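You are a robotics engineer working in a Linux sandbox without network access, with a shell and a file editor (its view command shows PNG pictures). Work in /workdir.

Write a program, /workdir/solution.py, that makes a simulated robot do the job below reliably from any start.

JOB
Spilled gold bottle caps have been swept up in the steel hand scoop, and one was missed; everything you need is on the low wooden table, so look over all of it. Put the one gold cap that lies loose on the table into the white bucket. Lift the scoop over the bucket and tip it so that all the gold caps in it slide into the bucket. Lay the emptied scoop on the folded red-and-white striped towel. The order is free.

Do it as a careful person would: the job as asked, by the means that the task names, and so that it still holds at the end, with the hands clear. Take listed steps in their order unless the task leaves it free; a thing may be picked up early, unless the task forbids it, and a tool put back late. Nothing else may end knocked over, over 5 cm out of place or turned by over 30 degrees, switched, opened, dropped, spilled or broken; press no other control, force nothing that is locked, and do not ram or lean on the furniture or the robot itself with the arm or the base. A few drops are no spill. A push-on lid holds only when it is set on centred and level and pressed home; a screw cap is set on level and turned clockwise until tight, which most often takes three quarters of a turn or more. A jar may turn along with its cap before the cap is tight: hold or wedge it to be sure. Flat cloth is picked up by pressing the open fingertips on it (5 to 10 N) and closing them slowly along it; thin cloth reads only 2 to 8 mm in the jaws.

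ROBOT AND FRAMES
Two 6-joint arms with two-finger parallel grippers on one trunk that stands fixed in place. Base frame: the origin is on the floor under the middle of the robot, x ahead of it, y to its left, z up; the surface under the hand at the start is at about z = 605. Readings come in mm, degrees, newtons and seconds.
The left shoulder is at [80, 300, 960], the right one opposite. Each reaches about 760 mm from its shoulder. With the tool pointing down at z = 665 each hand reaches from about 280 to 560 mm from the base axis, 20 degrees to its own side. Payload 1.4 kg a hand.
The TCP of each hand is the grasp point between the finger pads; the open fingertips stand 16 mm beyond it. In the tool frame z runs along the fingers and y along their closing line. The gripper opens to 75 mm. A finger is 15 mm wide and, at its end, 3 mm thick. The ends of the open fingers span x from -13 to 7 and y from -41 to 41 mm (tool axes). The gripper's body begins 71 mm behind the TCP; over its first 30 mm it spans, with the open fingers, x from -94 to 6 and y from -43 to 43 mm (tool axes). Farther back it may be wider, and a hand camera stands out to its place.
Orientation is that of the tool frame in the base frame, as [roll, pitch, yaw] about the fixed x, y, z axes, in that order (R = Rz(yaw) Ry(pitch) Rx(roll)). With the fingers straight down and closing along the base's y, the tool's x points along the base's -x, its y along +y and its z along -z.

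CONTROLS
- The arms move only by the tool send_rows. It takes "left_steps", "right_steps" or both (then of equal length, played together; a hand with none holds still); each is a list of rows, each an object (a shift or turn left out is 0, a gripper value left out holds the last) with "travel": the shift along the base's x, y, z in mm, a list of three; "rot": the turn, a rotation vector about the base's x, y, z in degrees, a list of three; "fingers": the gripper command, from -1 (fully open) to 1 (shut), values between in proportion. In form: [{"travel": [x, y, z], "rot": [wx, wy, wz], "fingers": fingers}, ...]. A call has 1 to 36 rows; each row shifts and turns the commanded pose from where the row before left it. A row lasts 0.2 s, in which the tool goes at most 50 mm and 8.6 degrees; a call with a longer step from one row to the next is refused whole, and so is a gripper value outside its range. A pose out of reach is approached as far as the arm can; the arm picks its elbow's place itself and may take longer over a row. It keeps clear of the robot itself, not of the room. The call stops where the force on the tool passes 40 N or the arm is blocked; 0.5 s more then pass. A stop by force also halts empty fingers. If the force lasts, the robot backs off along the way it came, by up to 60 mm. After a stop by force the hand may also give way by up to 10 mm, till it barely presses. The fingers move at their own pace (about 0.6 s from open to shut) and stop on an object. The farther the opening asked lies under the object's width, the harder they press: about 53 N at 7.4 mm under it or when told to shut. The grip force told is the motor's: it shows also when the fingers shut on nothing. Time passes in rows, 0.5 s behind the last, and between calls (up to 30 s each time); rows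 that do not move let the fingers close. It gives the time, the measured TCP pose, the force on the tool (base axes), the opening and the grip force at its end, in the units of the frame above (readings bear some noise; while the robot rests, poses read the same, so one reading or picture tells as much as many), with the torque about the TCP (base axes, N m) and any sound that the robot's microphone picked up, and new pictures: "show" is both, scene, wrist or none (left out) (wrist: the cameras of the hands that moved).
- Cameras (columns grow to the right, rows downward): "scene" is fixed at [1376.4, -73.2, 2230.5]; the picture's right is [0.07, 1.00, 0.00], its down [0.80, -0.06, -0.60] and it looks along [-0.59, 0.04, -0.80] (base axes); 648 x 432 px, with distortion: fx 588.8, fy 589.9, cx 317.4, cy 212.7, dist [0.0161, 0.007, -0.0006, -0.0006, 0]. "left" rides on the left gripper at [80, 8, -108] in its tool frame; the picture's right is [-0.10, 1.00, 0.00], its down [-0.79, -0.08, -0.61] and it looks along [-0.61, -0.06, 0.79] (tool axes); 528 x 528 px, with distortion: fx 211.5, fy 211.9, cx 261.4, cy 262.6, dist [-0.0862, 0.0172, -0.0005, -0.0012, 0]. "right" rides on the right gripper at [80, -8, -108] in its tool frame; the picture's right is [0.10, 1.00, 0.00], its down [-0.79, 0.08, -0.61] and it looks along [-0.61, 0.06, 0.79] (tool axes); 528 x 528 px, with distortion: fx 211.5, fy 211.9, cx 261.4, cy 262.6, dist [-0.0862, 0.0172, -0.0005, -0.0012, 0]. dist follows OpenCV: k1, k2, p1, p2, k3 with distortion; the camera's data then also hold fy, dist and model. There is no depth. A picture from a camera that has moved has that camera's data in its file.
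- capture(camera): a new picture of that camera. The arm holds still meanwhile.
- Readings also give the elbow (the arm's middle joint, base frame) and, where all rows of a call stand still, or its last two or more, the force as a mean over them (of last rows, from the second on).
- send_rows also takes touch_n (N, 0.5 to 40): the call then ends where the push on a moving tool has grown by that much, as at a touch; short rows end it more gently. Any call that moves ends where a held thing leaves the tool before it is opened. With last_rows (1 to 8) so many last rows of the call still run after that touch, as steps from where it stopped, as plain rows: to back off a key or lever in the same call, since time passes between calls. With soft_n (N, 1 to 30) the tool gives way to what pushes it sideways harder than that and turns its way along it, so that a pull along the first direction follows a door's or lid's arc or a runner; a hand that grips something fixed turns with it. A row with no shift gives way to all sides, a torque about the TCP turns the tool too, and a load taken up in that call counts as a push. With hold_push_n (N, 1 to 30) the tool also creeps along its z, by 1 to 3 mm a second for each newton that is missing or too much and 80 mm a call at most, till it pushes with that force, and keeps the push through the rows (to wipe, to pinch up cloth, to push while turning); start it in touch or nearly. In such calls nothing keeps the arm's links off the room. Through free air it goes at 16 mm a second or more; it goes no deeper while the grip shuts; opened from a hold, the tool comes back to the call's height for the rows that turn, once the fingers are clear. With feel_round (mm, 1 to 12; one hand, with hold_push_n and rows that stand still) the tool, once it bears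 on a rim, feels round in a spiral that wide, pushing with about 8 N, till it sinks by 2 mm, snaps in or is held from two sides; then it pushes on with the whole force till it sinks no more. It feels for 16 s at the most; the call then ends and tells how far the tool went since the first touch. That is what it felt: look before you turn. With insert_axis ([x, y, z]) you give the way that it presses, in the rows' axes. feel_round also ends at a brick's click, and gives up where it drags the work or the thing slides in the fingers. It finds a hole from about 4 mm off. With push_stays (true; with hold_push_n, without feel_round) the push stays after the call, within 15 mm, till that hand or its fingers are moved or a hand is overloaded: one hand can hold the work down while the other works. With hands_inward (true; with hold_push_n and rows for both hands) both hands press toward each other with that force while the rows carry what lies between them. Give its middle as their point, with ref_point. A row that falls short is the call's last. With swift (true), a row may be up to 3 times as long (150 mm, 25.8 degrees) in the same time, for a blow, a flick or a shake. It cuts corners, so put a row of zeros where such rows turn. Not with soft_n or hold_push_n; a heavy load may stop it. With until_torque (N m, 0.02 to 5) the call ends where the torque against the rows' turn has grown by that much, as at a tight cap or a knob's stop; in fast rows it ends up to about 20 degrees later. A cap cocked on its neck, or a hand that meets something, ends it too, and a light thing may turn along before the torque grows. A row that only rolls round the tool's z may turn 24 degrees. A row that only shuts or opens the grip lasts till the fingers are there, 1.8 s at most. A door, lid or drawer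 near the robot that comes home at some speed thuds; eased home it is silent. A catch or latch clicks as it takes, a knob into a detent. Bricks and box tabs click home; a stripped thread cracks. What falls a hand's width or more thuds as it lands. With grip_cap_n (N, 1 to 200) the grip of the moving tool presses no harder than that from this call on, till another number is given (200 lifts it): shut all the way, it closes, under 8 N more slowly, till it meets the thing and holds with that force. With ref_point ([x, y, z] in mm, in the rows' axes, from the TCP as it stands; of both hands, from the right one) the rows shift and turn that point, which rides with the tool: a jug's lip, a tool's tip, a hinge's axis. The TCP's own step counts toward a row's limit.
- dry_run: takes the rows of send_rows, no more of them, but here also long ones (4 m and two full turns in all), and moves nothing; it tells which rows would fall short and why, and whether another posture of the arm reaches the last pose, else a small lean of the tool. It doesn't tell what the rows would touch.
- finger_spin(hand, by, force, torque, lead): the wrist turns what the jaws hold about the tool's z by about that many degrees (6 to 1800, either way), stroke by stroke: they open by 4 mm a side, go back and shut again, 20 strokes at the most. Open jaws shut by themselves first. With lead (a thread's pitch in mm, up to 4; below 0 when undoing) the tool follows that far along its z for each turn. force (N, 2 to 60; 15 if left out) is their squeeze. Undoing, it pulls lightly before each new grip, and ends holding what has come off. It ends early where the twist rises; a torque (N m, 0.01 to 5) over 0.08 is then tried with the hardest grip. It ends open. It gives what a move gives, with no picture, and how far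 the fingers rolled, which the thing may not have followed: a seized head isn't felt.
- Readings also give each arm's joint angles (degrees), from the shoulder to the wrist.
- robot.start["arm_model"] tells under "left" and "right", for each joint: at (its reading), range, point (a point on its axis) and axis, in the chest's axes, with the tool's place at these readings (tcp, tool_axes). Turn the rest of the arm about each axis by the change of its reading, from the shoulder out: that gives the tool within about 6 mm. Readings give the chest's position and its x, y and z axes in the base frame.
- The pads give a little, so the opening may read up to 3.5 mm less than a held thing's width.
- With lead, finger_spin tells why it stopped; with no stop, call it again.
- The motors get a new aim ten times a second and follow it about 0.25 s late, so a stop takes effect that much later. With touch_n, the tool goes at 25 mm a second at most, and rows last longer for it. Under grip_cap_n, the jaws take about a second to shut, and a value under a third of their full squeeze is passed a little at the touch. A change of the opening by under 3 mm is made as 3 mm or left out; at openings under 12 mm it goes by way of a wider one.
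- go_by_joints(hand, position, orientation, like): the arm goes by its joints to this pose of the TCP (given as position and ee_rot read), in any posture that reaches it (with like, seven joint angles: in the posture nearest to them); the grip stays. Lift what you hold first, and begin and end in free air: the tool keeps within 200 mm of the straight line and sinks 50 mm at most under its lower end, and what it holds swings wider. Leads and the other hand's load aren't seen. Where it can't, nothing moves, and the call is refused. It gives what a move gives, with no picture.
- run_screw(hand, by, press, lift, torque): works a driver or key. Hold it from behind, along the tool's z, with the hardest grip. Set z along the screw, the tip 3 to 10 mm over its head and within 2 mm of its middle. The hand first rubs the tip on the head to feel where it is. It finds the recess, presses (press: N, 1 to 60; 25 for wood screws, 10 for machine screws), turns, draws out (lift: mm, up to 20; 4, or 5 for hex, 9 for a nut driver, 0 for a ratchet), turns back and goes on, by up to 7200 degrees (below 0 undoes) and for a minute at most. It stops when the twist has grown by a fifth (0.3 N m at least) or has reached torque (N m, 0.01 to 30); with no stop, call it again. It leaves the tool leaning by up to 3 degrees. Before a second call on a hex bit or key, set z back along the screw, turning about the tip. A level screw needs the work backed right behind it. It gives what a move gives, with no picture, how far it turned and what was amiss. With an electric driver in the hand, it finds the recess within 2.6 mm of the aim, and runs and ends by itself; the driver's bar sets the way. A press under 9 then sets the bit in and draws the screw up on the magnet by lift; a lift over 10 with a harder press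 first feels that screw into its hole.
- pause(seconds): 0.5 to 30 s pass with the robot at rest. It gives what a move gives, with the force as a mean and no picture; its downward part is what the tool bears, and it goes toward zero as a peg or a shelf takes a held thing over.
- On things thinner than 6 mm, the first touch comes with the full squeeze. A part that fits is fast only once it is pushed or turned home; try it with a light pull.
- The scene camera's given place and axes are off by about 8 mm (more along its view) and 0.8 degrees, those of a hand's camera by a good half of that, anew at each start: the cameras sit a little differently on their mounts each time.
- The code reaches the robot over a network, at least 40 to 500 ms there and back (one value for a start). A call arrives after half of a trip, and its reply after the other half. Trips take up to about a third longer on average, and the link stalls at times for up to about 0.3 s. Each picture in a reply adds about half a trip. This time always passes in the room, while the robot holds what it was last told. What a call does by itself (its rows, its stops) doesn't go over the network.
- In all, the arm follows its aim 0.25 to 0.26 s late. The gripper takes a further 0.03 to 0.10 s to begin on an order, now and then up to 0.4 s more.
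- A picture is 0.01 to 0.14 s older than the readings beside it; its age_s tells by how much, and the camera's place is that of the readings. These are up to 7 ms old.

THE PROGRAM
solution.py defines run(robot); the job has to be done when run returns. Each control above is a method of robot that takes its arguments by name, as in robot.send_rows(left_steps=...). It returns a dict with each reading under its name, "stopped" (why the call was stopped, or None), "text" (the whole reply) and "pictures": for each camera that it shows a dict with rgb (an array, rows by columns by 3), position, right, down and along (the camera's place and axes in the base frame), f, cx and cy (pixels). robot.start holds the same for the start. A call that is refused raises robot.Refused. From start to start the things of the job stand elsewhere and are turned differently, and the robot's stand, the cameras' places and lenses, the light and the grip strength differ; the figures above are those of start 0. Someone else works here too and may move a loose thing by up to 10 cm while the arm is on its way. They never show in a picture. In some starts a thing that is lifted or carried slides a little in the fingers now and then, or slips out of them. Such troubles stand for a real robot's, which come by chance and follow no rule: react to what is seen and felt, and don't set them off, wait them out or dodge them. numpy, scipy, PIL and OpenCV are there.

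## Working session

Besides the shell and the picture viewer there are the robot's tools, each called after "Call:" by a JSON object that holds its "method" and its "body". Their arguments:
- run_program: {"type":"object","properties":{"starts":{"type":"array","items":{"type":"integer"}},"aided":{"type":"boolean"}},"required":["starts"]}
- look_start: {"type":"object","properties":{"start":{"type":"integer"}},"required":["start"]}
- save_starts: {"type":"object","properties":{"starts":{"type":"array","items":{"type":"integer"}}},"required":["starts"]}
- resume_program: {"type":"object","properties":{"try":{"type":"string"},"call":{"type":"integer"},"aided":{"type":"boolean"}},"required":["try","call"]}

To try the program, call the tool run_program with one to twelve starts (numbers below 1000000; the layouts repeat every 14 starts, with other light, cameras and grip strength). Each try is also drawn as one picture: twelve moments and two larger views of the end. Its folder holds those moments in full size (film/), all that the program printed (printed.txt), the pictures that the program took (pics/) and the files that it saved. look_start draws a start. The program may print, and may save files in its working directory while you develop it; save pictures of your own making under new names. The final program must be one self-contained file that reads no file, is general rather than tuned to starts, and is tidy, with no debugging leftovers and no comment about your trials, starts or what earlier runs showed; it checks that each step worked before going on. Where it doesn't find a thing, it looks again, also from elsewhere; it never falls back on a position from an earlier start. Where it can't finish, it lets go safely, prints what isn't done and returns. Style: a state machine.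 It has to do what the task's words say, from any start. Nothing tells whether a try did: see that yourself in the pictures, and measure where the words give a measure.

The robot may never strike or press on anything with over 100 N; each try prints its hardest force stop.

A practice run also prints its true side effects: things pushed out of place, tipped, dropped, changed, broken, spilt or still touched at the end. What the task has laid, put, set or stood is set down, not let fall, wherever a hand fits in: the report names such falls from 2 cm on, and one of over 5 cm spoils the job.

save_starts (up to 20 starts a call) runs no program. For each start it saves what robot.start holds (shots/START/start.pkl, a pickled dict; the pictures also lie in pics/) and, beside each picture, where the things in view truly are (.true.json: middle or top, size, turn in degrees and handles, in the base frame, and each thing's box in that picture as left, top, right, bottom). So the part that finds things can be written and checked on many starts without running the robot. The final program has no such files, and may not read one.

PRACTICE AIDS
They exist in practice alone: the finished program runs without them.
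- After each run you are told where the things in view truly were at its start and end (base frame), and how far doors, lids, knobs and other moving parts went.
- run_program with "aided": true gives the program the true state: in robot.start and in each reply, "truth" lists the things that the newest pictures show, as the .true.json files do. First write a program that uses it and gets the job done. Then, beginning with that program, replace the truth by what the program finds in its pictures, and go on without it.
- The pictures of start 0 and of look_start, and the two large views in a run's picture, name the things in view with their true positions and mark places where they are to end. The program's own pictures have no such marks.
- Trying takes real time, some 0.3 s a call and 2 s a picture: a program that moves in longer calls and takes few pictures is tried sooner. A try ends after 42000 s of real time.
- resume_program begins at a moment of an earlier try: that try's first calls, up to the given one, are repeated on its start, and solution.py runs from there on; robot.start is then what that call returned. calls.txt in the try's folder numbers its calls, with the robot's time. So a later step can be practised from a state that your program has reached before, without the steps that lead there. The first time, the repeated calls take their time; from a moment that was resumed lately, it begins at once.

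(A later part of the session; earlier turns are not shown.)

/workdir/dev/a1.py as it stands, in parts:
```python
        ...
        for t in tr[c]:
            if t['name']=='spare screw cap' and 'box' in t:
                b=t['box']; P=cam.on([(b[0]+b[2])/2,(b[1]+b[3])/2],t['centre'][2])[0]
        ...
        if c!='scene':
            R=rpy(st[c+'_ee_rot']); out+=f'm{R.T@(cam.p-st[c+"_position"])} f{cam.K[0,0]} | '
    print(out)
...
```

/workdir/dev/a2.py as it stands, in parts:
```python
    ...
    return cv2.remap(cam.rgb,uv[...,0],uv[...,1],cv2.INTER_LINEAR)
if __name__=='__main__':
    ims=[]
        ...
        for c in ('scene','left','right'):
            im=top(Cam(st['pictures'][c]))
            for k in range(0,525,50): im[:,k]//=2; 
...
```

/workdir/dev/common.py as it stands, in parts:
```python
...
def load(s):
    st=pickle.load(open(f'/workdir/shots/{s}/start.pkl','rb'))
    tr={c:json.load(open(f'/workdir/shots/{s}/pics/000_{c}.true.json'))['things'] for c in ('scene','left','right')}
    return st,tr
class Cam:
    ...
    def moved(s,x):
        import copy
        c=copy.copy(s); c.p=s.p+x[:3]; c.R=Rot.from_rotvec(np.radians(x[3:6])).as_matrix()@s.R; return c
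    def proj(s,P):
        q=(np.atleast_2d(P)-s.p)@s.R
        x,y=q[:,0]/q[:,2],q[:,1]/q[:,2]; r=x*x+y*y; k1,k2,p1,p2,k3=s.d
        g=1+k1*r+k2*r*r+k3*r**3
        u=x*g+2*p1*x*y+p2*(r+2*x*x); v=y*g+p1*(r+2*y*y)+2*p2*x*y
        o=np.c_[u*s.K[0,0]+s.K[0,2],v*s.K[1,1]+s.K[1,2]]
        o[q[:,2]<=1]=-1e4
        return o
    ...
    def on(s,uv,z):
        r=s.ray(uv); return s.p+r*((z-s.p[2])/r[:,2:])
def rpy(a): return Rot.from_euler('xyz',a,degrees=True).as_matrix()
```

View /workdir/pics/top.png

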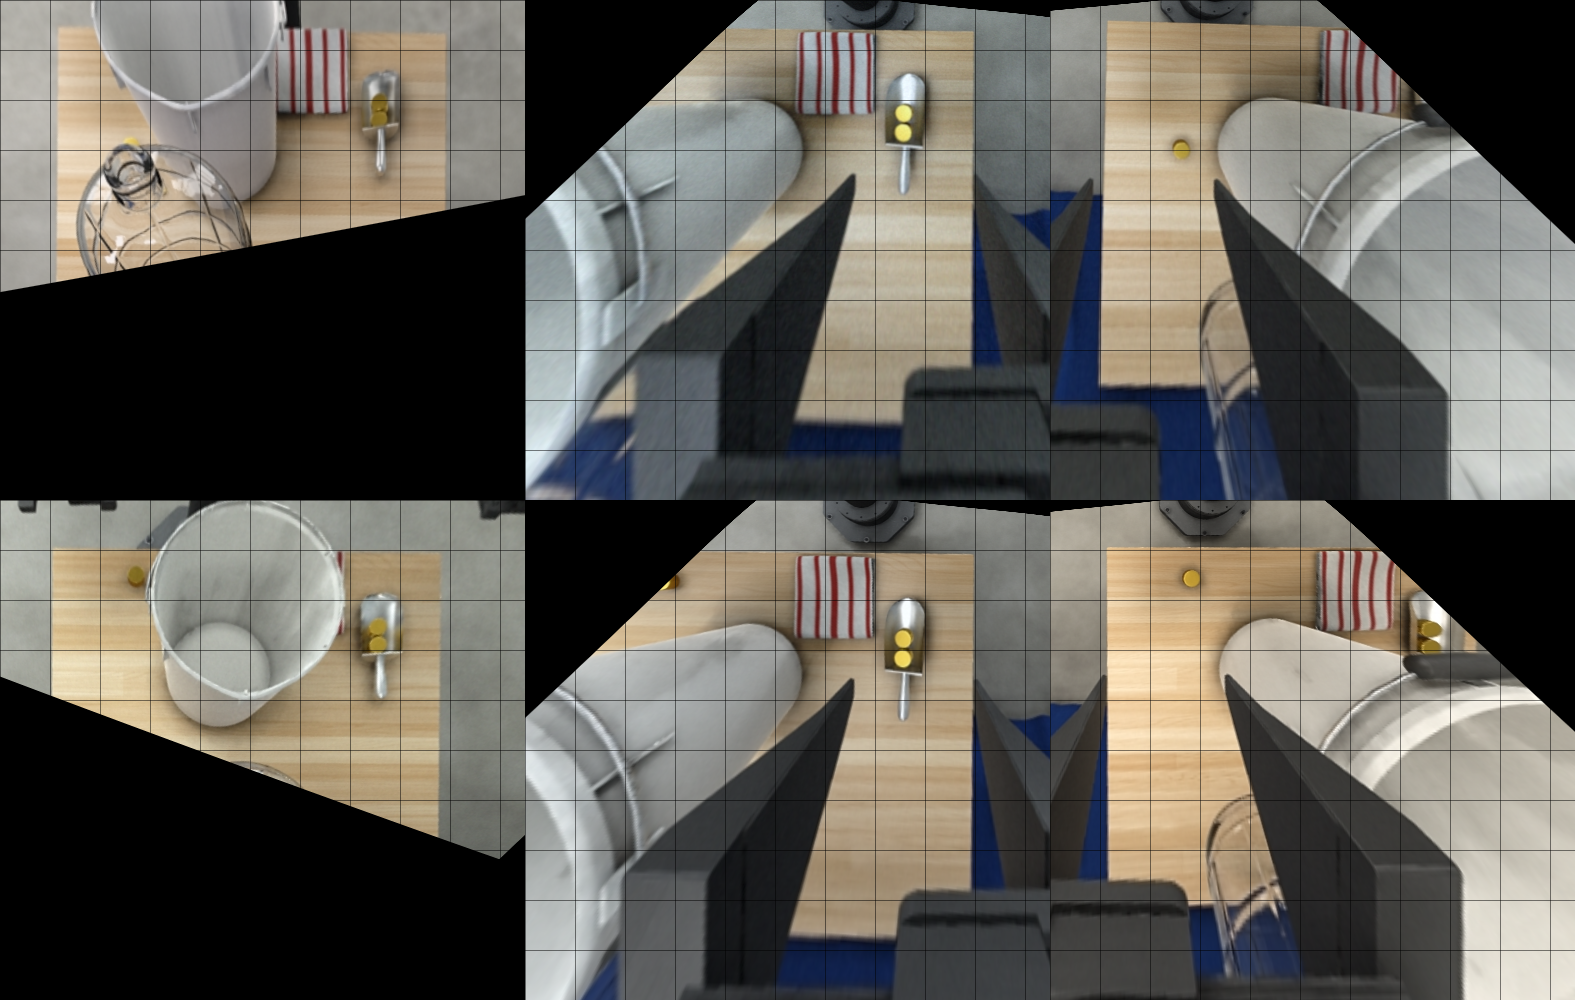

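```bash
cd /workdir/dev; cat > posefit.py <<'EOF'
from common import *
from scipy.ndimage import map_coordinates, gaussian_filter
def woodness(rgb):
    f=gaussian_filter(rgb.astype(float),(0.7,0.7,0))
    return np.clip((f[...,0]-f[...,2])/(f.sum(2)+20),0,None), (f[...,0]-f[...,1])/(f.sum(2)+20)
def edge_points(cam,rect,reach,z=605):
    w,rg=woodness(cam.rgb); x0,x1,y0,y1=rect
    out=[]
    for k,(a,b,n) in enumerate((((x0,y0),(x0,y1),(-1,0)),((x1,y0),(x1,y1),(1,0)),((x0,y0),(x1,y0),(0,-1)),((x0,y1),(x1,y1),(0,1)))):
        t=np.linspace(0.02,0.98,120)[:,None]; P=np.c_[np.array(a)*(1-t)+np.array(b)*t,np.full(120,z)]
        u=cam.proj(P); u2=cam.proj(P+np.r_[np.array(b)-a,0]*1e-3); un=cam.proj(P+np.r_[n,0])
        q=(P-cam.p)@cam.R
        H,W=w.shape
        for p,p2,pn,qq in zip(u,u2,un,q):
            if not(8<p[0]<W-8 and 8<p[1]<H-8) or np.hypot(qq[0],qq[1])>2.0*qq[2]: continue
            d=p2-p; d/=np.linalg.norm(d); nn=np.array([-d[1],d[0]]); nn*=np.sign(nn@(pn-p))
            s=np.arange(-reach-5,reach+5.01,0.25)
            pr=np.mean([map_coordinates(w,(p[1]+s*nn[1]+o*d[1],p[0]+s*nn[0]+o*d[0]),order=1,mode='nearest') for o in (-1,0,1)],0)
            r=map_coordinates(rg,(p[1]+s*nn[1],p[0]+s*nn[0]),order=1,mode='nearest')
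            g=pr[:-8]-pr[8:]; g=g[16:-16]; i=g.argmax()+20
            hi,lo=pr[i-20:i-10].min(),pr[i+10:i+20].max()
            if hi-lo>0.05 and hi<0.22 and lo<0.06 and r[i-20:i].max()<0.1: out.append((k,*(p+s[i]*nn)))
    return np.array(out)
def resid(cam,E,rect,pts):
    r=[]
    if len(E):
        P=cam.on(E[:,1:],605); k=E[:,0].astype(int)
        Q=P.copy(); Q[np.arange(len(k)),k//2]=np.array(rect)[k]
        T=Q.copy(); T[np.arange(len(k)),1-k//2]+=1
        q=cam.proj(Q); d=cam.proj(T)-q; d/=np.linalg.norm(d,axis=1)[:,None]+1e-9
        e=E[:,1:]-q; r.append(e[:,0]*d[:,1]-e[:,1]*d[:,0])
    for C,uv in pts: r.append(np.tile(cam.proj(C)[0]-uv,4))
    return np.concatenate(r)
def cap_pts(things,cam):
    o=[]
    for t in things:
        if t['name']=='spare screw cap' and 'box' in t:
            b=t['box']
            if b[0]>10 and b[1]>10 and b[2]<cam.rgb.shape[1]-10 and b[3]<cam.rgb.shape[0]-10: o.append((np.array(t['centre']),np.array([b[0]+b[2],b[1]+b[3]])/2))
    return o
def fit(cam0,rect,pts):
    x=np.zeros(6)
    for reach in (25,10,4):
        E=edge_points(cam0.moved(x),rect,reach)
        x=least_squares(lambda x:np.r_[resid(cam0.moved(x),E,rect,pts),x[:3]/20,x[3:]/5],x,loss='soft_l1' if reach>5 else 'cauchy',f_scale=1).x
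    return x,E
def offset(tr):
    c=[t for t in tr if t['name']=='folded tea towel'][0]['centre']; return np.array([c[0]-340]*2+[c[1]-120]*2)
RECT=np.array([255,1030,-390,390.])
if __name__=='__main__':
    rect=RECT.copy()
    for it in range(2):
        items=[]
        for s in range(20):
            st,tr=load(s)
            for c in tr:
                cam=Cam(st['pictures'][c]); o=offset(tr['scene']); pts=cap_pts(tr[c],cam)
                x,E=fit(cam,rect+o,pts); items.append((s,c,cam,o,pts,x,E,st))
        # Schur step for the rectangle
        H=np.zeros((4,4)); g=np.zeros(4)
        for s,c,cam,o,pts,x,E,st in items:
            f=lambda v:np.r_[resid(cam.moved(v[:6]),E,v[6:]+o,pts),v[:3]/5,v[3:6]/2]
            v=np.r_[x,rect]; r=f(v); J=np.array([(f(v+1e-3*e)-r)/1e-3 for e in np.eye(10)]).T
            w=1/(1+r**2); w[-6:]=1; A=J.T@(J*w[:,None]); b=J.T@(r*w)
            S=A[6:,:6]@np.linalg.inv(A[:6,:6]); H+=A[6:,6:]-S@A[:6,6:]; g+=b[6:]-S@b[:6]
        rect=rect-np.linalg.solve(H,g); print(rect)
    res={}
    for s,c,cam,o,pts,x,E,st in items:
        x,E=fit(cam,rect+o,pts); res[s,c]=x
        extra=''
        if c!='scene':
            t=np.array(st[c+'_position']); m=cam.moved(x); extra=m.p+m.R@cam.R.T@(t-cam.p)-t
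        print(s,c,x,len(E),np.bincount(E[:,0].astype(int),minlength=4),round(np.median(abs(resid(cam.moved(x),E,rect+o,pts))),2),extra)
    pickle.dump(res,open('startposes.pkl','wb'))
EOF
time python3 posefit.py | sort -k2,2 -k1,1n
```

```text
[ 252.6 1015.1 -384.4  394. ]
[ 253.4 1018.2 -385.8  393.3]
0 left [ -4.4 -11.3 -13.3  -0.9  -2.7   4.8] 230 [ 65  50   0 115] 0.48 [ 1.2 -5.9 -9.3]
1 left [-5.2 -3.8  0.3 -0.5 -0.1  7. ] 214 [ 39  58   5 112] 0.38 [-4.7  5.   0.5]
2 left [-15.4 -42.6  -7.    5.3   0.1   0.3] 221 [74 62  0 85] 0.6 [-15.5 -32.1  -7.5]
3 left [ -8.   -3.6 -11.4   0.7  -2.6  -0. ] 262 [ 63  60  19 120] 0.37 [-3.2 -2.3 -7.8]
4 left [-0.   0.2  1.5 -0.5  1.1  0.7] 198 [65 39  0 94] 0.32 [-1.9  0.2  0.2]
5 left [-12.8 -79.5 -16.2  13.7  -0.7  -3. ] 219 [ 55  44   0 120] 0.46 [-11.4 -58.2 -14.7]
6 left [-6.2  0.4  0.9  0.8 -0.8 -0.2] 235 [ 58  64   0 113] 0.4 [-4.8  1.5  1.9]
7 left [ -8.3 -29.4 -10.1   3.4  -4.3  -1.3] 203 [67 68  0 68] 0.49 [ -0.5 -25.2  -3.9]
8 left [-13.9 -36.   -5.2   6.9  -3.4  -0.4] 228 [ 53  58   0 117] 0.52 [ -7.6 -23.7  -0.6]
9 left [-6.6 -1.4  0.3  0.6 -2.6  1.8] 208 [ 52  54   0 102] 0.45 [-1.5  2.2  4. ]
10 left [ 1.7  5.7 -9.7  1.1 -1.2 -2.8] 222 [84 34  6 98] 0.46 [ 3.6  3.9 -8.1]
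11 left [-10.3 -17.5  -7.9   2.2  -1.1   0.4] 234 [ 60  56   0 118] 0.42 [ -8.2 -12.8  -6.6]
12 left [ -4.4  -5.  -19.    1.4  -4.5   0.1] 241 [ 64  57   0 120] 0.48 [  4.   -2.3 -12.7]
13 left [-6.4 -5.7 -1.3  2.2 -0.4  2.9] 223 [ 54  55   0 114] 0.48 [-5.6  2.5 -0.9]
14 left [ -4.6  -3.1 -12.2  -1.6  -2.4   5.1] 232 [ 65  47   0 120] 0.44 [ 0.3  1.2 -8.7]
15 left [-0.7 -6.6 -9.8 -0.4  0.2  6.4] 234 [ 47  61   6 120] 0.35 [ -0.6   1.5 -10. ]
16 left [-12.4 -38.6  -6.4   4.7  -1.    0.2] 219 [73 63  0 83] 0.6 [-10.6 -29.5  -5.3]
17 left [-7.9 -2.3  1.7  0.7 -1.9  0.4] 216 [ 29  59  18 110] 0.34 [-4.4 -0.5  4.3]
18 left [-4.4  2.4  2.5 -0.8  1.2  0.6] 213 [ 62  45   0 106] 0.4 [-6.6  1.8  1. ]
19 left [ 3.  -9.1 -0.9  3.2  2.7 -3.5] 203 [ 64  37   0 102] 0.31 [-2.6 -7.8 -5. ]
0 right [ 9.2 -3.4  1.1 -0.2  0.7  0.9] 192 [65 31 96  0] 0.29 [ 7.6 -2.5  0.1]
1 right [-17.4  43.6  -6.4  -5.7  -3.4  -1.9] 219 [ 63  51 105   0] 0.49 [-11.   30.4  -1.7]
2 right [-61.1  49.6 -63.1  -9.4  -9.3   3.2] 181 [57 46 78  0] 0.48 [-44.8  37.8 -49.3]
3 right [-7.9 -6.3 -1.   1.8 -0.3  1. ] 202 [ 68  31 103   0] 0.45 [-7.6 -1.5 -0.2]
4 right [-6.3 -3.3 -7.1  0.9 -2.3  1.5] 227 [ 69  45 113   0] 0.43 [-2.3  0.6 -3.6]
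5 right [-15.8  -2.1  -2.   -1.8  -3.3   0.6] 226 [ 68  51 107   0] 0.41 [-9.9 -4.5  2.5]
6 right [-5.9 -5.4 -6.  -0.1 -2.5 -0.7] 191 [69 45 77  0] 0.39 [-1.2 -6.5 -2.4]
7 right [-7.3 -3.6  4.6 -2.5  0.3  1.2] 215 [ 59  42 114   0] 0.42 [-8.  -6.6  3.9]
8 right [-5.2  4.5 -2.1 -1.5 -3.2  0.5] 225 [ 67  47 111   0] 0.44 [0.7 2.4 2.3]
9 right [-2.2 -4.3 -4.6 -0.5 -1.8  3.1] 220 [69 43 99  9] 0.35 [ 0.7 -0.9 -2. ]
10 right [ 7.4 -3.4  4.7  0.9  3.5  0.3] 206 [67 35 84 20] 0.38 [ 0.6 -1.3  0.1]
11 right [-1.1 -2.6  2.5  1.  -1.6 -0.1] 226 [ 67  55 103   1] 0.41 [ 1.8 -0.9  4.9]
12 right [ 1.5 -1.   0.3  1.   1.9 -1.4] 210 [ 69  30 111   0] 0.36 [-1.9 -1.1 -2.2]
13 right [-2.8  1.  -7.  -1.7  1.   1.6] 217 [ 66  43 108   0] 0.47 [-4.9 -0.1 -8.7]
14 right [-4.1 -2.9  0.6  0.2 -0.3  1.2] 186 [67 38 81  0] 0.41 [-3.6 -0.8  1.1]
15 right [ -6.3   4.8 -11.6  -0.8  -2.5  -3.4] 228 [ 73  44 111   0] 0.29 [-1.4 -1.6 -8.2]
16 right [-1.3 -3.1 -4.2  0.5 -1.3  2.2] 225 [ 65  52 108   0] 0.47 [ 0.8  1.  -2.3]
17 right [-1.2 -7.4 -7.4  1.5 -0.   1.3] 209 [ 68  31 110   0] 0.37 [-1.3 -2.8 -7.1]
18 right [-12.2   1.3  -5.4   0.1  -3.    1.2] 227 [ 66  45 116   0] 0.51 [-6.8  3.2 -1.1]
19 right [-3.8  1.8 -4.8 -1.  -1.8  1.4] 218 [ 69  46 103   0] 0.33 [-0.7  2.  -2.5]
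0 scene [ 8.3 -5.4 -0.8 -0.1 -0.2 -0.7] 251 [ 61   0  89 101] 0.25 
1 scene [ 8.6 -7.5 -4.   0.   0.2  0.3] 190 [51  0 71 68] 0.24 
2 scene [-45.6 -47.6 -28.8   0.9  -1.    0.5] 370 [ 78 111  83  98] 0.35 
3 scene [-70.1 -17.5  -7.4   0.4  -1.9   0.5] 280 [ 78  48  41 113] 0.23 
4 scene [ 3.7 -6.  -1.   0.6  0.4  0.3] 158 [39  0 65 54] 0.18 
5 scene [ -0.9 -13.1 -16.4   0.8  -0.6  -0.3] 326 [ 76  61  80 109] 0.37 
6 scene [  7.2   1.8 -32.3   0.3  -0.2   0.1] 419 [101 113  85 120] 0.53 
7 scene [ 2.  -5.2  1.3  0.5  1.2 -0.1] 151 [44  0 55 52] 0.2 
8 scene [ -7.8 -24.9 -11.    1.2  -0.2  -0.9] 315 [ 88 101  49  77] 0.46 
9 scene [  2.  -13.2 -23.1  -0.3  -0.7  -0.2] 291 [77 86 62 66] 0.27 
10 scene [11.5 -2.   8.8 -0.  -0.1  1.2] 213 [56  0 68 89] 0.22 
11 scene [ 1.2  5.7 -1.5  0.6 -0.1  0.3] 191 [60  0 43 88] 0.23 
12 scene [  1.6   1.6 -12.    0.8  -0.2  -0.7] 186 [48  0 70 68] 0.24 
13 scene [  1.5 -10.5   3.    0.3  -0.   -0.2] 143 [37  5 62 39] 0.29 
14 scene [ -9.6   3.6 -11.6  -0.4   0.   -0.5] 155 [51  0 43 61] 0.05 
15 scene [ 10.6 -12.5   4.7  -0.6   0.1   0.1] 188 [43  0 89 56] 0.22 
16 scene [11.3  5.5  5.8  0.2 -0.2  0.6] 174 [51  0 57 66] 0.22 
17 scene [ 8.1 -0.2 -5.9  0.  -0.5  0.5] 216 [ 72   0  26 118] 0.47 
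18 scene [16.3  1.4  8.1  0.4  0.3 -0.1] 176 [40  0 84 52] 0.23 
19 scene [-21.1  -6.1  -0.2  -0.2  -0.9   0.6] 290 [ 60 104  69  57] 0.42 
real	0m38.869s
user	0m37.328s
sys	0m1.185s
```

```bash
cd /workdir/dev; python3 - <<'EOF'
import re
s=open('posefit.py').read()
s=s.replace("        t=np.linspace(0.02,0.98,120)","        if k==1: continue\n        t=np.linspace(0.02,0.98 if k==0 else 0.85,120)")
s=s.replace("x[:3]/20,x[3:]/5],x,loss","x[:3]/8,x[3:]/4],x,loss").replace("RECT=np.array([255,","RECT=np.array([260,")
s=s.replace("H=np.zeros((4,4))","H=np.eye(4)*1e-6")
open('posefit.py','w').write(s)
EOF
python3 posefit.py | sort -k2,2 -k1,1n | cut -c1-120 | awk 'NR<3 || NR%2==0'
```

```text
[ 251.9 1030.  -382.8  394.1]
[ 253.4 1030.  -381.9  393.7]
1 left [-22.4  13.7  -4.6  -3.1  -2.4   6.8] 162 [ 42   0   0 120] 0.35 [-17.4  17.6  -0.9]
3 left [-14.3  -9.8 -11.    1.6  -3.4  -0.2] 186 [ 59   0   7 120] 0.42 [-8.  -7.2 -6.3]
5 left [-0.8  3.1 -9.6  2.1  1.  -2.7] 180 [ 60   0   0 120] 0.25 [ -3.1   3.4 -11.3]
7 left [ 9.3  0.5 -5.1 -0.7 -1.8 -0.5] 138 [71  0  0 67] 0.22 [12.6 -1.6 -2.4]
9 left [-39.5  -2.1 -14.2   0.7  -7.6   1.5] 170 [ 50   0   0 120] 0.2 [-25.7   1.4  -2.8]
11 left [-15.5  -3.7  -7.4   0.2  -1.8   0.4] 186 [ 68   0   0 118] 0.27 [-12.1  -2.9  -4.9]
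13 left [-14.2   0.6  -0.8   1.2  -1.4   2.8] 172 [ 54   0   0 118] 0.28 [-11.4   6.9   1.1]
15 left [ -9.6   4.5 -12.2  -2.1  -1.    6.3] 167 [ 47   0   0 120] 0.28 [ -7.    9.3 -10.5]
17 left [-6.4 -2.5  3.1  0.7 -1.6  0.5] 149 [ 30   0   4 115] 0.3 [-3.4 -0.5  5.3]
19 left [-5.4 -3.1 -1.8  2.3  1.5 -3.6] 183 [ 65   0   0 118] 0.25 [-8.8 -3.7 -4.2]
1 right [-4.7 11.1  2.2 -0.9 -1.5 -2.7] 173 [ 67   0 106   0] 0.4 [-1.6  5.7  4.3]
3 right [-7.8 -3.3  0.1  1.7 -0.2  1. ] 167 [68  0 99  0] 0.45 [-7.7  1.2  0.7]
5 right [-10.6  -6.8  -5.7  -1.   -2.3   0.5] 175 [ 69   0 106   0] 0.27 [-6.3 -8.  -2.5]
7 right [ -0.6 -10.5   2.3  -1.2   1.4   1.1] 182 [ 65   0 117   0] 0.26 [ -3.3 -11.3   0.3]
9 right [-2.2 -3.4 -5.4 -0.5 -1.8  3.1] 177 [69  0 98 10] 0.3 [ 0.5  0.1 -3. ]
11 right [-6.5 -4.2 -3.8  1.4 -2.2 -0.1] 173 [ 67   0 104   2] 0.29 [-2.3 -1.8 -0.3]
13 right [-3.4 -3.8 -5.  -0.7  0.9  1.5] 176 [ 69   0 107   0] 0.46 [-5.4 -3.  -6.4]
15 right [-6.5  4.2 -9.6 -0.4 -2.4 -3.5] 185 [ 74   0 111   0] 0.41 [-1.6 -1.5 -6.1]
17 right [-9.1 -2.2 -5.   1.  -1.2  1.4] 176 [ 68   0 108   0] 0.39 [-7.2  1.8 -3.2]
19 right [-7.8  2.5 -7.3 -0.9 -2.3  1.4] 169 [ 68   0 101   0] 0.24 [-3.8  2.9 -4.2]
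1 scene [ 5.9 -5.  -6.1 -0.   0.2  0.3] 208 [51  0 80 77] 0.24 
3 scene [-31.3 -15.7  15.8   0.4   0.6   0.3] 236 [ 79   0  45 112] 0.18 
5 scene [-0.8  2.3 -5.8  0.3 -0.6 -0.3] 257 [ 75   0  76 106] 0.38 
7 scene [ 1.1 -3.8 -1.   0.5  1.3 -0.1] 165 [44  0 63 58] 0.15 
9 scene [ -6.2 -28.8  -4.5   0.6  -0.8   0. ] 206 [77  0 58 71] 0.29 
11 scene [ 0.2  6.4 -3.3  0.6 -0.1  0.3] 208 [ 60   0  48 100] 0.23 
13 scene [ 5.4 -8.  -4.5  0.1  0.4 -0.4] 147 [40  0 63 44] 0.23 
15 scene [ 10.1 -13.4   1.9  -0.5   0.2   0.1] 208 [ 44   0 100  64] 0.23 
17 scene [15.1  2.2 -6.7 -0.  -0.1  0.6] 219 [ 70   0  29 120] 0.24 
19 scene [-8.8 -5.3 -2.9 -0.3 -0.5  0.4] 184 [60  0 71 53] 0.3 
```

```bash
cd /workdir/dev; cat > kin.py <<'EOF'
import numpy as np
UP=np.array([0,0,1.])
def ik(side,p,R):
    """p (n,3), R (n,3,3) -> angles (n,6), frames"""
    base=np.array([60,300*side,960.])
    wc=p-44*R[...,0]-166*R[...,2]
    d=wc-base; rad=d*[1,1,0]; rad=rad/np.linalg.norm(rad,axis=-1,keepdims=True)
    lat=np.cross(UP,rad); z=R[...,2]
    dot=lambda a,b:(a*b).sum(-1)
    pitch=np.arctan2(dot(z,rad),z[...,2])%(2*np.pi)
    l4=rad*np.sin(pitch)[...,None]+UP*np.cos(pitch)[...,None]
    a5=np.cross(l4,lat)
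    q5=np.arcsin(np.clip(dot(z,lat),-1,1))
    q6=np.arctan2(dot(R[...,1],a5),-dot(R[...,0],a5))
    j4=wc-74*l4; sh=base+20*rad
    r,h=dot(j4-sh,rad),(j4-sh)[...,2]; D=np.hypot(r,h)
    bend=np.arccos(np.clip((D*D-264**2-252.3**2)/(2*264*252.3),-1,1))
    q2=np.arctan2(r,h)-np.arctan2(252.3*np.sin(bend),264+252.3*np.cos(bend))
    q3=bend+np.radians(13.76)
    fa=rad*np.sin(q2+q3)[...,None]+UP*np.cos(q2+q3)[...,None]
    q=np.degrees(np.stack([np.arctan2(rad[...,1],rad[...,0]),q2,q3,pitch-q2-q3,q5,q6],-1))
    return q,D,dict(wc=wc,l4=l4,a5=a5,j4=j4,fa=fa,lat=lat)
def tool_spheres(side,gap):
    s=[]
    for k in (-1,1):
        g=gap/2
        s+=[(-3,k*(g+1),8,8),(-8,k*(g+5),-15,14),(-14,k*(g+9),-36,18)]
        s+=[(x,k*(g+12),-58,17) for x in (-5,-30,-55,-82)]
        s+=[(x,k*30,-82,19) for x in (-6,-44,-82)]
    s+=[(-82,0,-90,19),(-6,0,-82,19)]
    s+=[(-44,0,z,32) for z in (-105,-125,-145,-166,-185)]
    s+=[(87,8*side,-117,21)]+[(x,6*side,-122,10) for x in (5,25,45,62)]
    return np.array(s,float)
def spheres(side,p,R,gap):
    q,D,f=ik(side,p,R); T=tool_spheres(side,gap)
    C=[p[...,None,:]+np.einsum('...ij,kj->...ki',R,T[:,:3])]; r=list(T[:,3])
    for c,rr in [(f['wc']+52*f['a5'],34),(f['wc']+76*f['a5'],36),(f['wc']+66*f['a5']-22*f['l4'],32),(f['j4']+30*f['l4'],38),(f['j4']+14*f['lat'],35),(f['j4']-14*f['lat'],35)]+[(f['j4']-t*f['fa'],38) for t in (35,65,95,125,155,185)]:
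        C.append(c[...,None,:]); r.append(rr)
    return np.concatenate(C,-2),np.array(r),q,D
EOF
cat > a3.py <<'EOF'
from common import *
from kin import *
P=pickle.load(open('startposes.pkl','rb'))
ims=[]
for s,h in ((8,'left'),(8,'right'),(7,'left'),(17,'right'),(13,'right'),(3,'right')):
    st,tr=load(s); cam=Cam(st['pictures']['scene']).moved(P[s,'scene']); side=1 if h=='left' else -1
    p=np.array(st[h+'_position']);R=rpy(st[h+'_ee_rot'])
    C,r,q,D=spheres(side,p,R,75); print(q,st[h+'_joint angles'])
    c=cam.proj(p+[10,0,130])[0]; half=190*cam.K[0,0]/((p+[0,0,130]-cam.p)@cam.R[:,2]); k=300/half
    M=np.array([[k,0,300-k*c[0]],[0,k,300-k*c[1]]]); im=cv2.warpAffine((255*(cam.rgb/255)**.55).astype(np.uint8),M,(600,600),flags=cv2.INTER_CUBIC)
    m=np.zeros((600,600),np.uint8)
    for cc,rr in zip(C,r):
        u=M@np.r_[cam.proj(cc)[0],1]; cv2.circle(m,tuple(int(v) for v in u),int(k*rr*cam.K[0,0]/((cc-cam.p)@cam.R[:,2])),255,-1)
    cv2.drawContours(im,cv2.findContours(m,cv2.RETR_LIST,1)[0],-1,(255,0,0),1)
    ims.append(im)
cv2.imwrite('../pics/arm2.png',np.vstack([np.hstack(ims[:3]),np.hstack(ims[3:])])[...,::-1])
EOF
python3 a3.py
```

```text
[ 0.2 26.8 93.3 60.  -0.4  0.3] [-0.2, 26.7, 0.0, 93.3, 60.0, 89.6, -0.3]
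[ 0.2 26.8 93.5 60.1  0.3 -0.2] [0.2, 26.9, 0.0, 93.4, 60.2, 89.7, -0.2]
[-0.3 26.9 93.3 60.   0.1  0.2] [0.3, 26.8, 0.0, 93.3, 60.1, 90.1, -0.2]
[-0.3 26.8 93.4 59.7 -0.4 -0.4] [-0.2, 26.8, 0.0, 93.3, 59.9, 90.4, -0.3]
[ 0.2 26.8 93.4 59.5  0.4 -0.4] [0.3, 26.8, 0.0, 93.3, 59.6, 89.6, -0.3]
[-0.2 26.8 93.4 59.7 -0.2 -0.3] [-0.2, 26.8, 0.0, 93.3, 59.9, 90.2, -0.3]
```

View /workdir/pics/arm2.png

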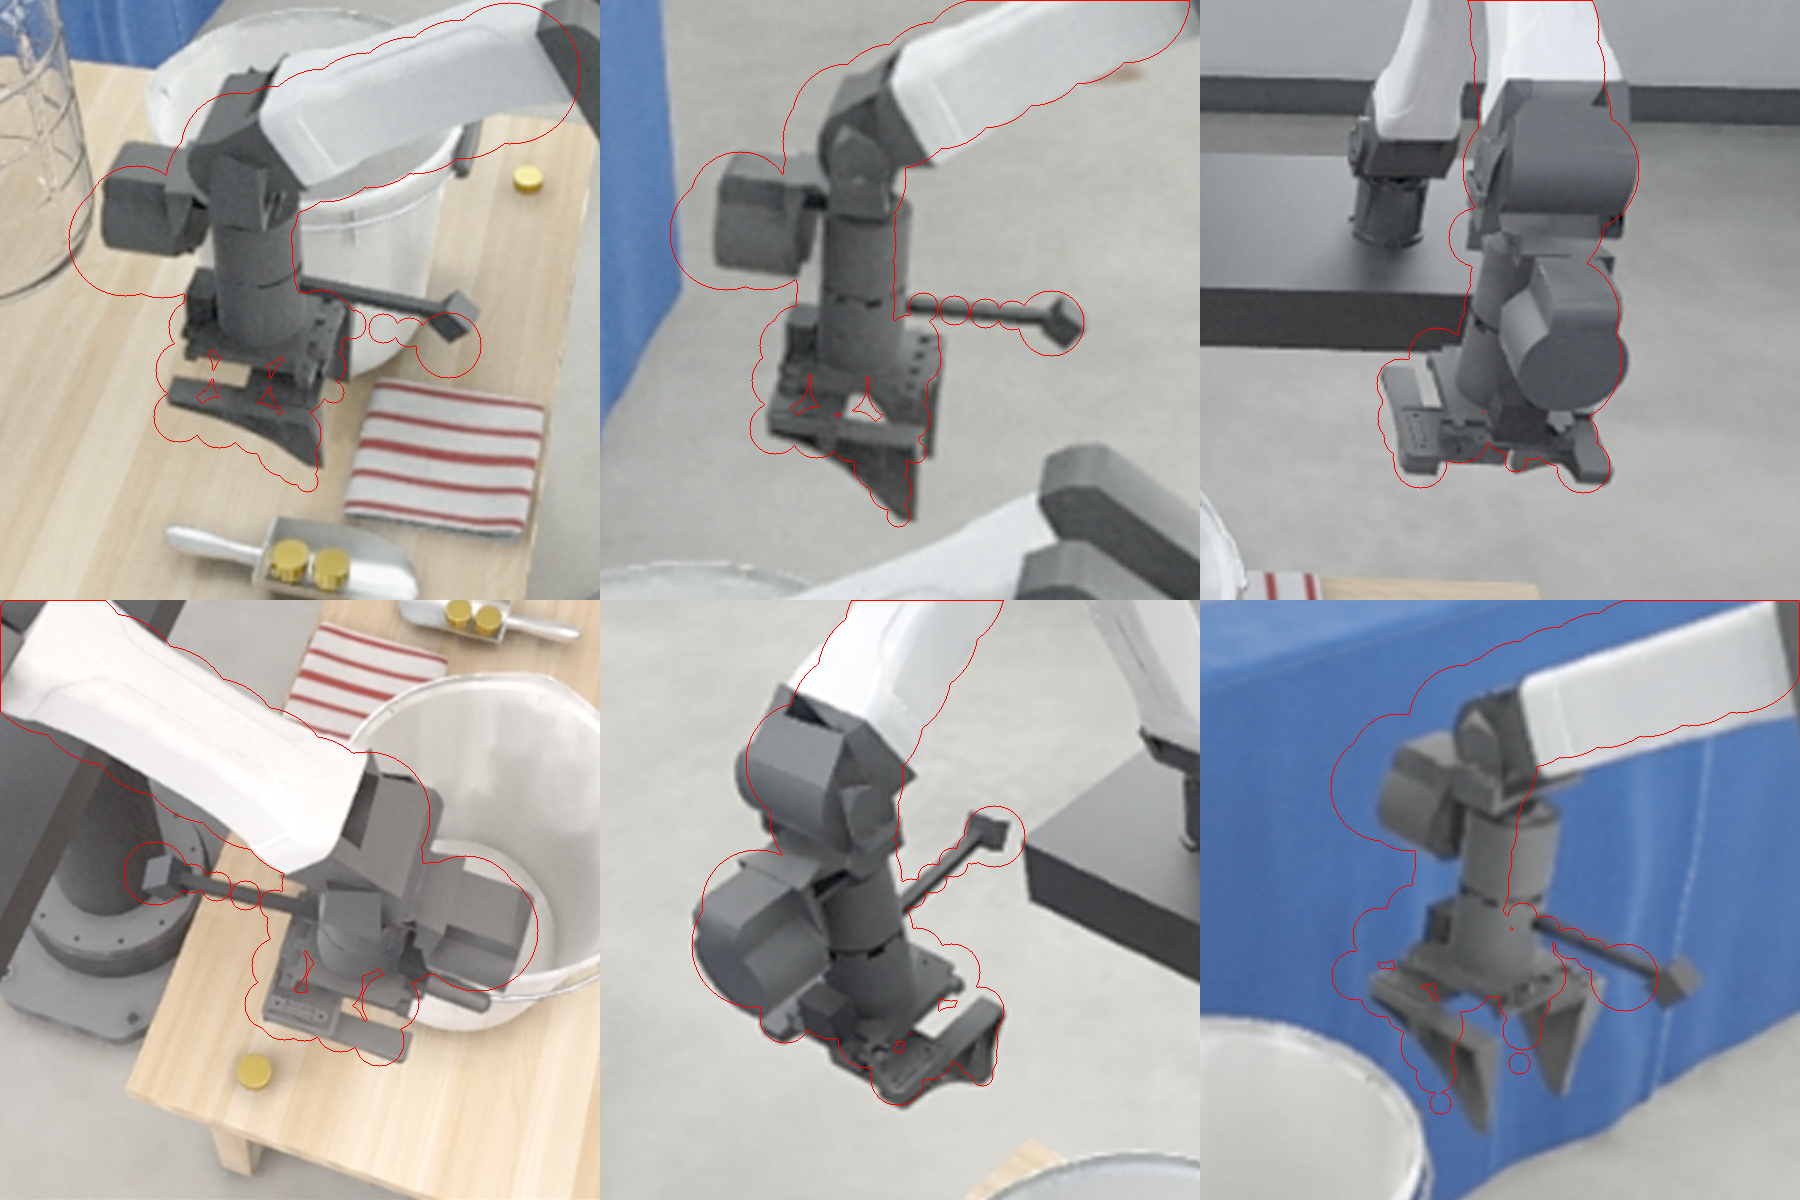

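```bash
cd /workdir; cat > dev/probe_head.py <<'EOF'
import numpy as np, pickle
from scipy.spatial.transform import Rotation as Rot
np.set_printoptions(precision=1,suppress=True,linewidth=200)
DOWN=np.diag([-1.,1,-1])
def rv(v): return Rot.from_rotvec(np.radians(v)).as_matrix()
def ori(yaw=0,tilt=0,side=0): return rv([0,0,yaw])@rv([side,0,0])@rv([0,-tilt,0])@DOWN
class P:
    def __init__(s,robot):
        s.r=robot; s.last=robot.start; s.log=[('start',robot.start)]
        s.cmd={h:[np.array(robot.start[h+'_position']),Rot.from_euler('xyz',robot.start[h+'_ee_rot'],degrees=True).as_matrix()] for h in ('left','right')}
    def go(s,h,p=None,R=None,f=None,step=35,turn=7,tag='',**kw):
        p0,R0=s.cmd[h]; p=p0 if p is None else np.array(p,float); R=R0 if R is None else R
        w=np.degrees(Rot.from_matrix(R@R0.T).as_rotvec())
        n=int(max(1,np.ceil(np.linalg.norm(p-p0)/step),np.ceil(np.linalg.norm(w)/turn)))
        row={'travel':list((p-p0)/n),'rot':list(w/n)}
        if f is not None: row['fingers']=f
        o=s.r.send_rows(**{h+'_steps':[row]*n},**kw); s.cmd[h]=[p,R]; s.last=o; s.log.append((tag,o))
        Rm=Rot.from_euler('xyz',o[h+'_ee_rot'],degrees=True).as_matrix()
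        print(tag,h,'t',o['time'],'cmd',p,'err',o[h+'_position']-p,np.degrees(Rot.from_matrix(Rm@R.T).as_rotvec()),'F',o[h+'_contact_force'],'gap',o[h+'_finger_gap'],o[h+'_grasp_force'],o['stopped'])
        return o
    def sync(s,h):
        s.cmd[h][0]=np.array(s.last[h+'_position'])
    def save(s): pickle.dump(s.log,open('log.pkl','wb'))
EOF
cat dev/probe_head.py > solution.py; cat >> solution.py <<'EOF'
def run(robot):
    a=P(robot); T=robot.start['truth']
    print(type(T), T if not isinstance(T,dict) else T.keys())
    th=lambda n:[t for t in T if t['name']==n]
    cap=np.array(min(th('spare screw cap'),key=lambda t:t['centre'][2])['centre']); B=np.array(th('bucket')[0]['centre']); S=np.array(th('flour scoop')[0]['centre'])
    try:
        a.go('right',[400,-300,960],show='wrist',tag='up')
        a.go('right',[B[0]-20,B[1]-10,950],ori(30,15),show='both',tag='over')
        a.go('right',[B[0]+30,B[1]+20,950],ori(30,20),show='wrist',tag='over2')
        a.go('right',[B[0]-20,B[1]-10,920],ori(30,5),show='wrist',tag='over3')
        a.go('right',[cap[0],cap[1],930],ori(0,0),tag='back')
        a.go('right',[cap[0],cap[1],740],show='wrist',tag='cap740')
        a.go('right',[cap[0],cap[1],660],show='wrist',tag='cap660')
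        a.go('right',tag='still')
        for k in range(4): a.go('right',a.cmd['right'][0]+[0,2,0],tag='y+2')
        for k in range(4): a.go('right',a.cmd['right'][0]+[0,-2,0],tag='y-2')
        for k in range(3): a.go('right',a.cmd['right'][0]+[3,0,0],tag='x+3')
        for k in range(3): a.go('right',a.cmd['right'][0]+[-3,0,0],tag='x-3')
        o=a.go('right',[cap[0],cap[1],600],step=4,touch_n=6,show='wrist',tag='touch'); print(o['text'])
        a.sync('right')
        a.go('right',tag='still')
        a.go('right',a.cmd['right'][0]+[0,0,30],tag='up30')
        a.go('right',[cap[0],cap[1],880],tag='up')
        a.go('left',[S[0]+50,S[1],800],ori(0,5),show='wrist',tag='s800')
        a.go('left',[S[0]+50,S[1],720],show='wrist',tag='s720')
        a.go('left',[S[0]+50,S[1],680],show='both',tag='s680')
        a.go('left',[S[0]+50,S[1],760],tag='up')
        a.go('left',[S[0]+0,S[1]-20,690],ori(-90,25),show='wrist',tag='side')
        a.go('left',[S[0]+0,S[1]+70,670],ori(-90,45),show='both',tag='side2')
        a.go('left',[S[0]+0,S[1]+70,760],ori(0,10),tag='up')
        a.go('left',[S[0]-120,S[1],680],ori(0,25),show='wrist',tag='front')
        a.go('left',[400,300,885],ori(0,0),show='wrist',tag='home')
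    finally: a.save()
EOF
```

```text
(no output)
```

Call:
{"method": "run_program", "body": {"starts": [8], "aided": true}}

```text
start 8: the program ran to its end; ended at 49 s after 35 calls; force stops 0; side effects: none; picture: runs/002_start8/film.png
truly, at the start (base frame, mm): spare screw cap middle [317.0, -263.0, 613.0], turned -74.0 degrees; bucket middle [500.0, -50.0, 737.0], turned -90.0 degrees; flour scoop middle [450.0, 260.0, 626.0], turned 0.0 degrees; spare screw cap middle [450.0, 258.0, 622.0], turned -90.0 degrees; spare screw cap middle [414.0, 259.0, 621.0], turned -90.0 degrees; folded tea towel middle [340.0, 120.0, 613.0], turned -90.0 degrees; bucket handle middle [367.0, -50.0, 843.0], turned to 93.0 degrees (shut 93.0, open -93.0)
truly, at the end (base frame, mm): spare screw cap middle [317.0, -263.0, 613.0], turned -74.0 degrees; bucket middle [500.0, -50.0, 737.0], turned -90.0 degrees; flour scoop middle [450.0, 260.0, 626.0], turned 0.0 degrees; spare screw cap middle [450.0, 258.0, 622.0], turned -90.0 degrees; spare screw cap middle [414.0, 259.0, 621.0], turned -90.0 degrees; folded tea towel middle [340.0, 120.0, 613.0], turned -90.0 degrees; bucket handle middle [367.0, -50.0, 843.0], turned to 93.0 degrees (shut 93.0, open -93.0)
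truly, parts that move: bucket handle turns from 93 (shut) to -93 (open) degrees: 93 at the start, 93 to 93 on the way, 93 at the end
8.7 -17.5  21. ] [-0.2  3.   0. ] F [0.7, 0.6, 0.6] gap 75.0 0.0 stopped in row 12 (right hand): the force on the tool changed by as much as was asked; the commanded pose now lies on the row's line, as far along as the tool got
time: 27.5
left_position: [397.1, 300.5, 885.0]
left_ee_rot: [-179.6, 0.1, 179.9]
left_contact_force: [0.3, -0.2, 0.9]
left_torque: [0.01, -0.02, 0.01]
left_finger_gap: 75.0
left_grasp_force: 0.0
left_joint angles: [-0.2, 26.7, 0.0, 93.3, 60.0, 89.6, -0.3]
left_elbow: [199.1, 301.1, 1195.9]
right_position: [288.3, -280.5, 621.0]
right_ee_rot: [-179.8, -3.0, -180.0]
right_contact_force: [0.7, 0.6, 0.6]
right_torque: [0.08, -0.03, -0.02]
right_finger_gap: 75.0
right_grasp_force: 0.0
right_joint angles: [4.1, 56.3, 0.0, 127.0, -0.2, 90.0, 4.0]
right_elbow: [299.1, -283.1, 1107.0]
right joints allow a turn about the tool's z of: [120.0, -130.0]
chest position: [0.0, 0.1, 959.9]
chest axes: [[1.0, 0.0, 0.0], [0.0, 1.0, 0.0], [0.0, 0.0, 1.0]]
stopped in row 12 (right hand): the force on the tool changed by as much as was asked; the commanded pose now lies on the row's line, as far along as the tool got
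still right t 28.4 cmd [ 288.3 -280.5  621. ] err [0. 0. 0.] [-0.2  3.   0. ] F [-0.4, 0.6, 1.5] gap 75.0 0.0 None
up30 right t 29.3 cmd [ 288.3 -280.5  651. ] err [ 0.4  1.1 -4.1] [-0.2  2.9  0.2] F [2.2, -0.6, -5.3] gap 75.0 0.0 None
up right t 31.3 cmd [ 317. -263.  880.] err [-2.4 -1.3 -6.5] [-0.3  3.5  0.1] F [-1.2, -0.1, -1.9] gap 75.0 0.1 None
s800 left t 32.8 cmd [500. 260. 800.] err [-0.7  1.2  2.1] [-0.3 -0.1 -0.3] F [-8.8, 0.6, 0.8] gap 75.0 0.0 None
s720 left t 34.1 cmd [500. 260. 720.] err [5.5 0.1 5.3] [-0.4 -0.7 -0.3] F [2.5, 0.4, 1.5] gap 75.0 0.1 None
s680 left t 35.2 cmd [500. 260. 680.] err [ 2.8 -1.   4.5] [-0.4 -0.3 -0.3] F [-1.8, 1.0, 3.5] gap 75.0 0.0 None
up left t 36.6 cmd [500. 260. 760.] err [-4.9  0.4 -8.7] [-0.3  1.1 -0.2] F [0.2, -0.2, -2.7] gap 75.0 0.0 None
side left t 40.0 cmd [450. 240. 690.] err [4.5 1.7 5. ] [ 0.3 -0.8  0.3] F [2.0, -1.3, 1.3] gap 75.0 0.1 None
side2 left t 41.3 cmd [450. 330. 670.] err [2.8 3.7 4.6] [ 0.7 -0.3  0.1] F [-5.4, -3.0, 3.0] gap 75.0 0.1 None
up left t 45.1 cmd [450. 330. 760.] err [-2.   1.1 -2.1] [-0.3  0.3 -0.4] F [-1.1, 0.5, -0.4] gap 75.0 0.0 None
front left t 46.7 cmd [330. 260. 680.] err [ 4.3 -1.3  3. ] [-0.3 -0.1 -0.3] F [1.9, 0.7, 2.9] gap 75.0 0.1 None
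home left t 49.0 cmd [400. 300. 885.] err [-4.1 -0.5  2.4] [ 0.3 -0.3  0. ] F [-8.1, -0.2, -0.8] gap 75.0 0.0 None
```

```bash
cd /workdir; ls runs runs/002_start8 runs/002_start8/pics; head -26 runs/002_start8/printed.txt | cut -c1-200; cat > dev/sheet.py <<'EOF'
import sys,glob,os
from PIL import Image,ImageDraw
def sheet(files,out,cols=4,size=480):
    rows=(len(files)+cols-1)//cols
    W=Image.new('RGB',(cols*size,rows*size))
    for i,f in enumerate(files):
        im=Image.open(f).convert('RGB'); k=size/max(im.size); im=im.resize((int(im.width*k),int(im.height*k)),Image.LANCZOS)
        ImageDraw.Draw(im).text((3,3),f.replace('/workdir/','').replace('runs/','').replace('/pics',''),fill=(255,0,255))
        W.paste(im,((i%cols)*size,(i//cols)*size))
    W.save(out)
if __name__=='__main__':
    sheet(sys.argv[4:],sys.argv[1],int(sys.argv[2]),int(sys.argv[3]))
EOF
python3 dev/sheet.py pics/p1.png 4 480 $(ls runs/002_start8/pics/*.png | grep -v 000_ | head -16)
```

```text
runs:
002_start8

runs/002_start8:
calls.txt
film
film.png
log.pkl
pics
printed.txt
solution.py

runs/002_start8/pics:
000_left.json
000_left.png
000_right.json
000_right.png
000_scene.json
000_scene.png
001_right.json
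001_right.png
002_right.json
002_right.png
002_scene.json
002_scene.png
003_right.json
003_right.png
004_right.json
004_right.png
006_right.json
006_right.png
008_right.json
008_right.png
026_right.json
026_right.png
031_left.json
031_left.png
033_left.json
033_left.png
034_left.json
034_left.png
034_scene.json
034_scene.png
036_left.json
036_left.png
037_left.json
037_left.png
037_scene.json
037_scene.png
039_left.json
039_left.png
041_left.json
041_left.png
<class 'list'> [{'name': 'spare screw cap', 'centre': [317.0, -263.0, 613.0], 'size': [32.0, 32.0, 16.0], 'yaw': -74.0, 'tilt': 0, 'foot_top_z': [605.0, 621.0]}, {'name': 'bucket', 'centre': [500.0, -
up right t 1.2 cmd [ 400. -300.  960.] err [-0.7  0.9 -5.3] [-0.   1.1 -0. ] F [-1.0, -0.2, -3.5] gap 75.0 0.2 None
over right t 3.6 cmd [480. -60. 950.] err [-2.6  3.8  5.9] [ 0.4 -0.3 -0. ] F [-13.1, -6.8, -6.0] gap 75.0 0.0 None
over2 right t 4.7 cmd [530. -30. 950.] err [-31.9 -16.5  -2.9] [-1.9  3.4 -0.3] F [0.1, 0.3, -0.3] gap 75.0 0.1 None
over3 right t 6.0 cmd [480. -60. 920.] err [-30.9 -16.2  -6.8] [-1.9  2.7  0.2] F [-7.2, -2.4, -2.4] gap 75.0 0.1 None
back right t 8.3 cmd [ 317. -263.  930.] err [-27.6 -17.2  -0.8] [-0.2  2.8 -0.2] F [5.7, 1.4, 0.9] gap 75.0 0.1 None
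cap740 right t 10.2 cmd [ 317. -263.  740.] err [-25.6 -16.8   0.5] [-0.2  2.4  0.1] F [-0.2, -0.5, 3.1] gap 75.0 0.1 None
cap660 right t 11.5 cmd [ 317. -263.  660.] err [-31.3 -17.3   2.3] [-0.2  2.9  0.1] F [-2.5, 0.0, 3.6] gap 75.0 0.2 None
still right t 12.4 cmd [ 317. -263.  660.] err [-31.3 -17.5   2.3] [-0.2  2.9  0.1] F [-1.8, -0.4, 2.8] gap 75.0 0.1 None
y+2 right t 13.2 cmd [ 317. -261.  660.] err [-29.3 -18.3   1.4] [-0.2  2.9  0.1] F [-2.3, -1.8, 2.2] gap 75.0 0.0 None
y+2 right t 14.1 cmd [ 317. -259.  660.] err [-29.6 -18.    1.3] [-0.2  2.9  0.1] F [-2.3, 0.0, 2.2] gap 75.0 0.0 None
y+2 right t 15.0 cmd [ 317. -257.  660.] err [-29.6 -18.5   1.2] [-0.2  2.8  0.1] F [-0.7, -2.0, 1.3] gap 75.0 0.1 None
y+2 right t 15.8 cmd [ 317. -255.  660.] err [-28.6 -18.5   1. ] [-0.2  2.7  0.1] F [-2.0, -0.8, 2.6] gap 75.0 0.0 None
y-2 right t 16.7 cmd [ 317. -257.  660.] err [-28.5 -17.4   1.1] [-0.2  2.7  0. ] F [0.2, -0.4, 3.0] gap 75.0 0.0 None
y-2 right t 17.5 cmd [ 317. -259.  660.] err [-28.2 -16.5   0.9] [-0.2  2.6  0. ] F [0.4, 1.4, 0.6] gap 75.0 0.0 None
y-2 right t 18.4 cmd [ 317. -261.  660.] err [-27.7 -16.9   1. ] [-0.2  2.7 -0.1] F [-0.6, 0.4, 2.7] gap 75.0 0.1 None
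y-2 right t 19.2 cmd [ 317. -263.  660.] err [-28.1 -16.7   0.9] [-0.2  2.6 -0.1] F [0.6, 0.8, 1.7] gap 75.0 0.0 None
x+3 right t 20.1 cmd [ 320. -263.  660.] err [-29.5 -16.3   1.2] [-0.2  2.6  0. ] F [-2.0, -0.1, 1.6] gap 75.0 0.1 None
x+3 right t 21.0 cmd [ 323. -263.  660.] err [-27.4 -16.9   0.6] [-0.2  2.3  0. ] F [-1.7, 0.6, 1.9] gap 75.0 0.1 None
x+3 right t 21.8 cmd [ 326. -263.  660.] err [-27.7 -16.8   1.3] [-0.2  2.2  0. ] F [-1.9, 0.1, 1.8] gap 75.0 0.0 None
x-3 right t 22.7 cmd [ 323. -263.  660.] err [-25.4 -16.8   0.5] [-0.2  2.3  0. ] F [-0.5, 0.3, 1.5] gap 75.0 0.0 None
x-3 right t 23.5 cmd [ 320. -263.  660.] err [-27.1 -16.8   0.1] [-0.2  2.7  0. ] F [1.4, -0.2, 1.2] gap 75.0 0.0 None
x-3 right t 24.4 cmd [ 317. -263.  660.] err [-28.3 -16.9  -0.2] [-0.2  3.1  0.1] F [1.0, 0.2, 0.5] gap 75.0 0.1 None
touch right t 27.5 cmd [ 317. -263.  600.] err [-28.7 -17.5  21. ] [-0.2  3.   0. ] F [0.7, 0.6, 0.6] gap 75.0 0.0 stopped in row 12 (right hand): the force on the tool changed by as much as was asked
time: 27.5
left_position: [397.1, 300.5, 885.0]
```

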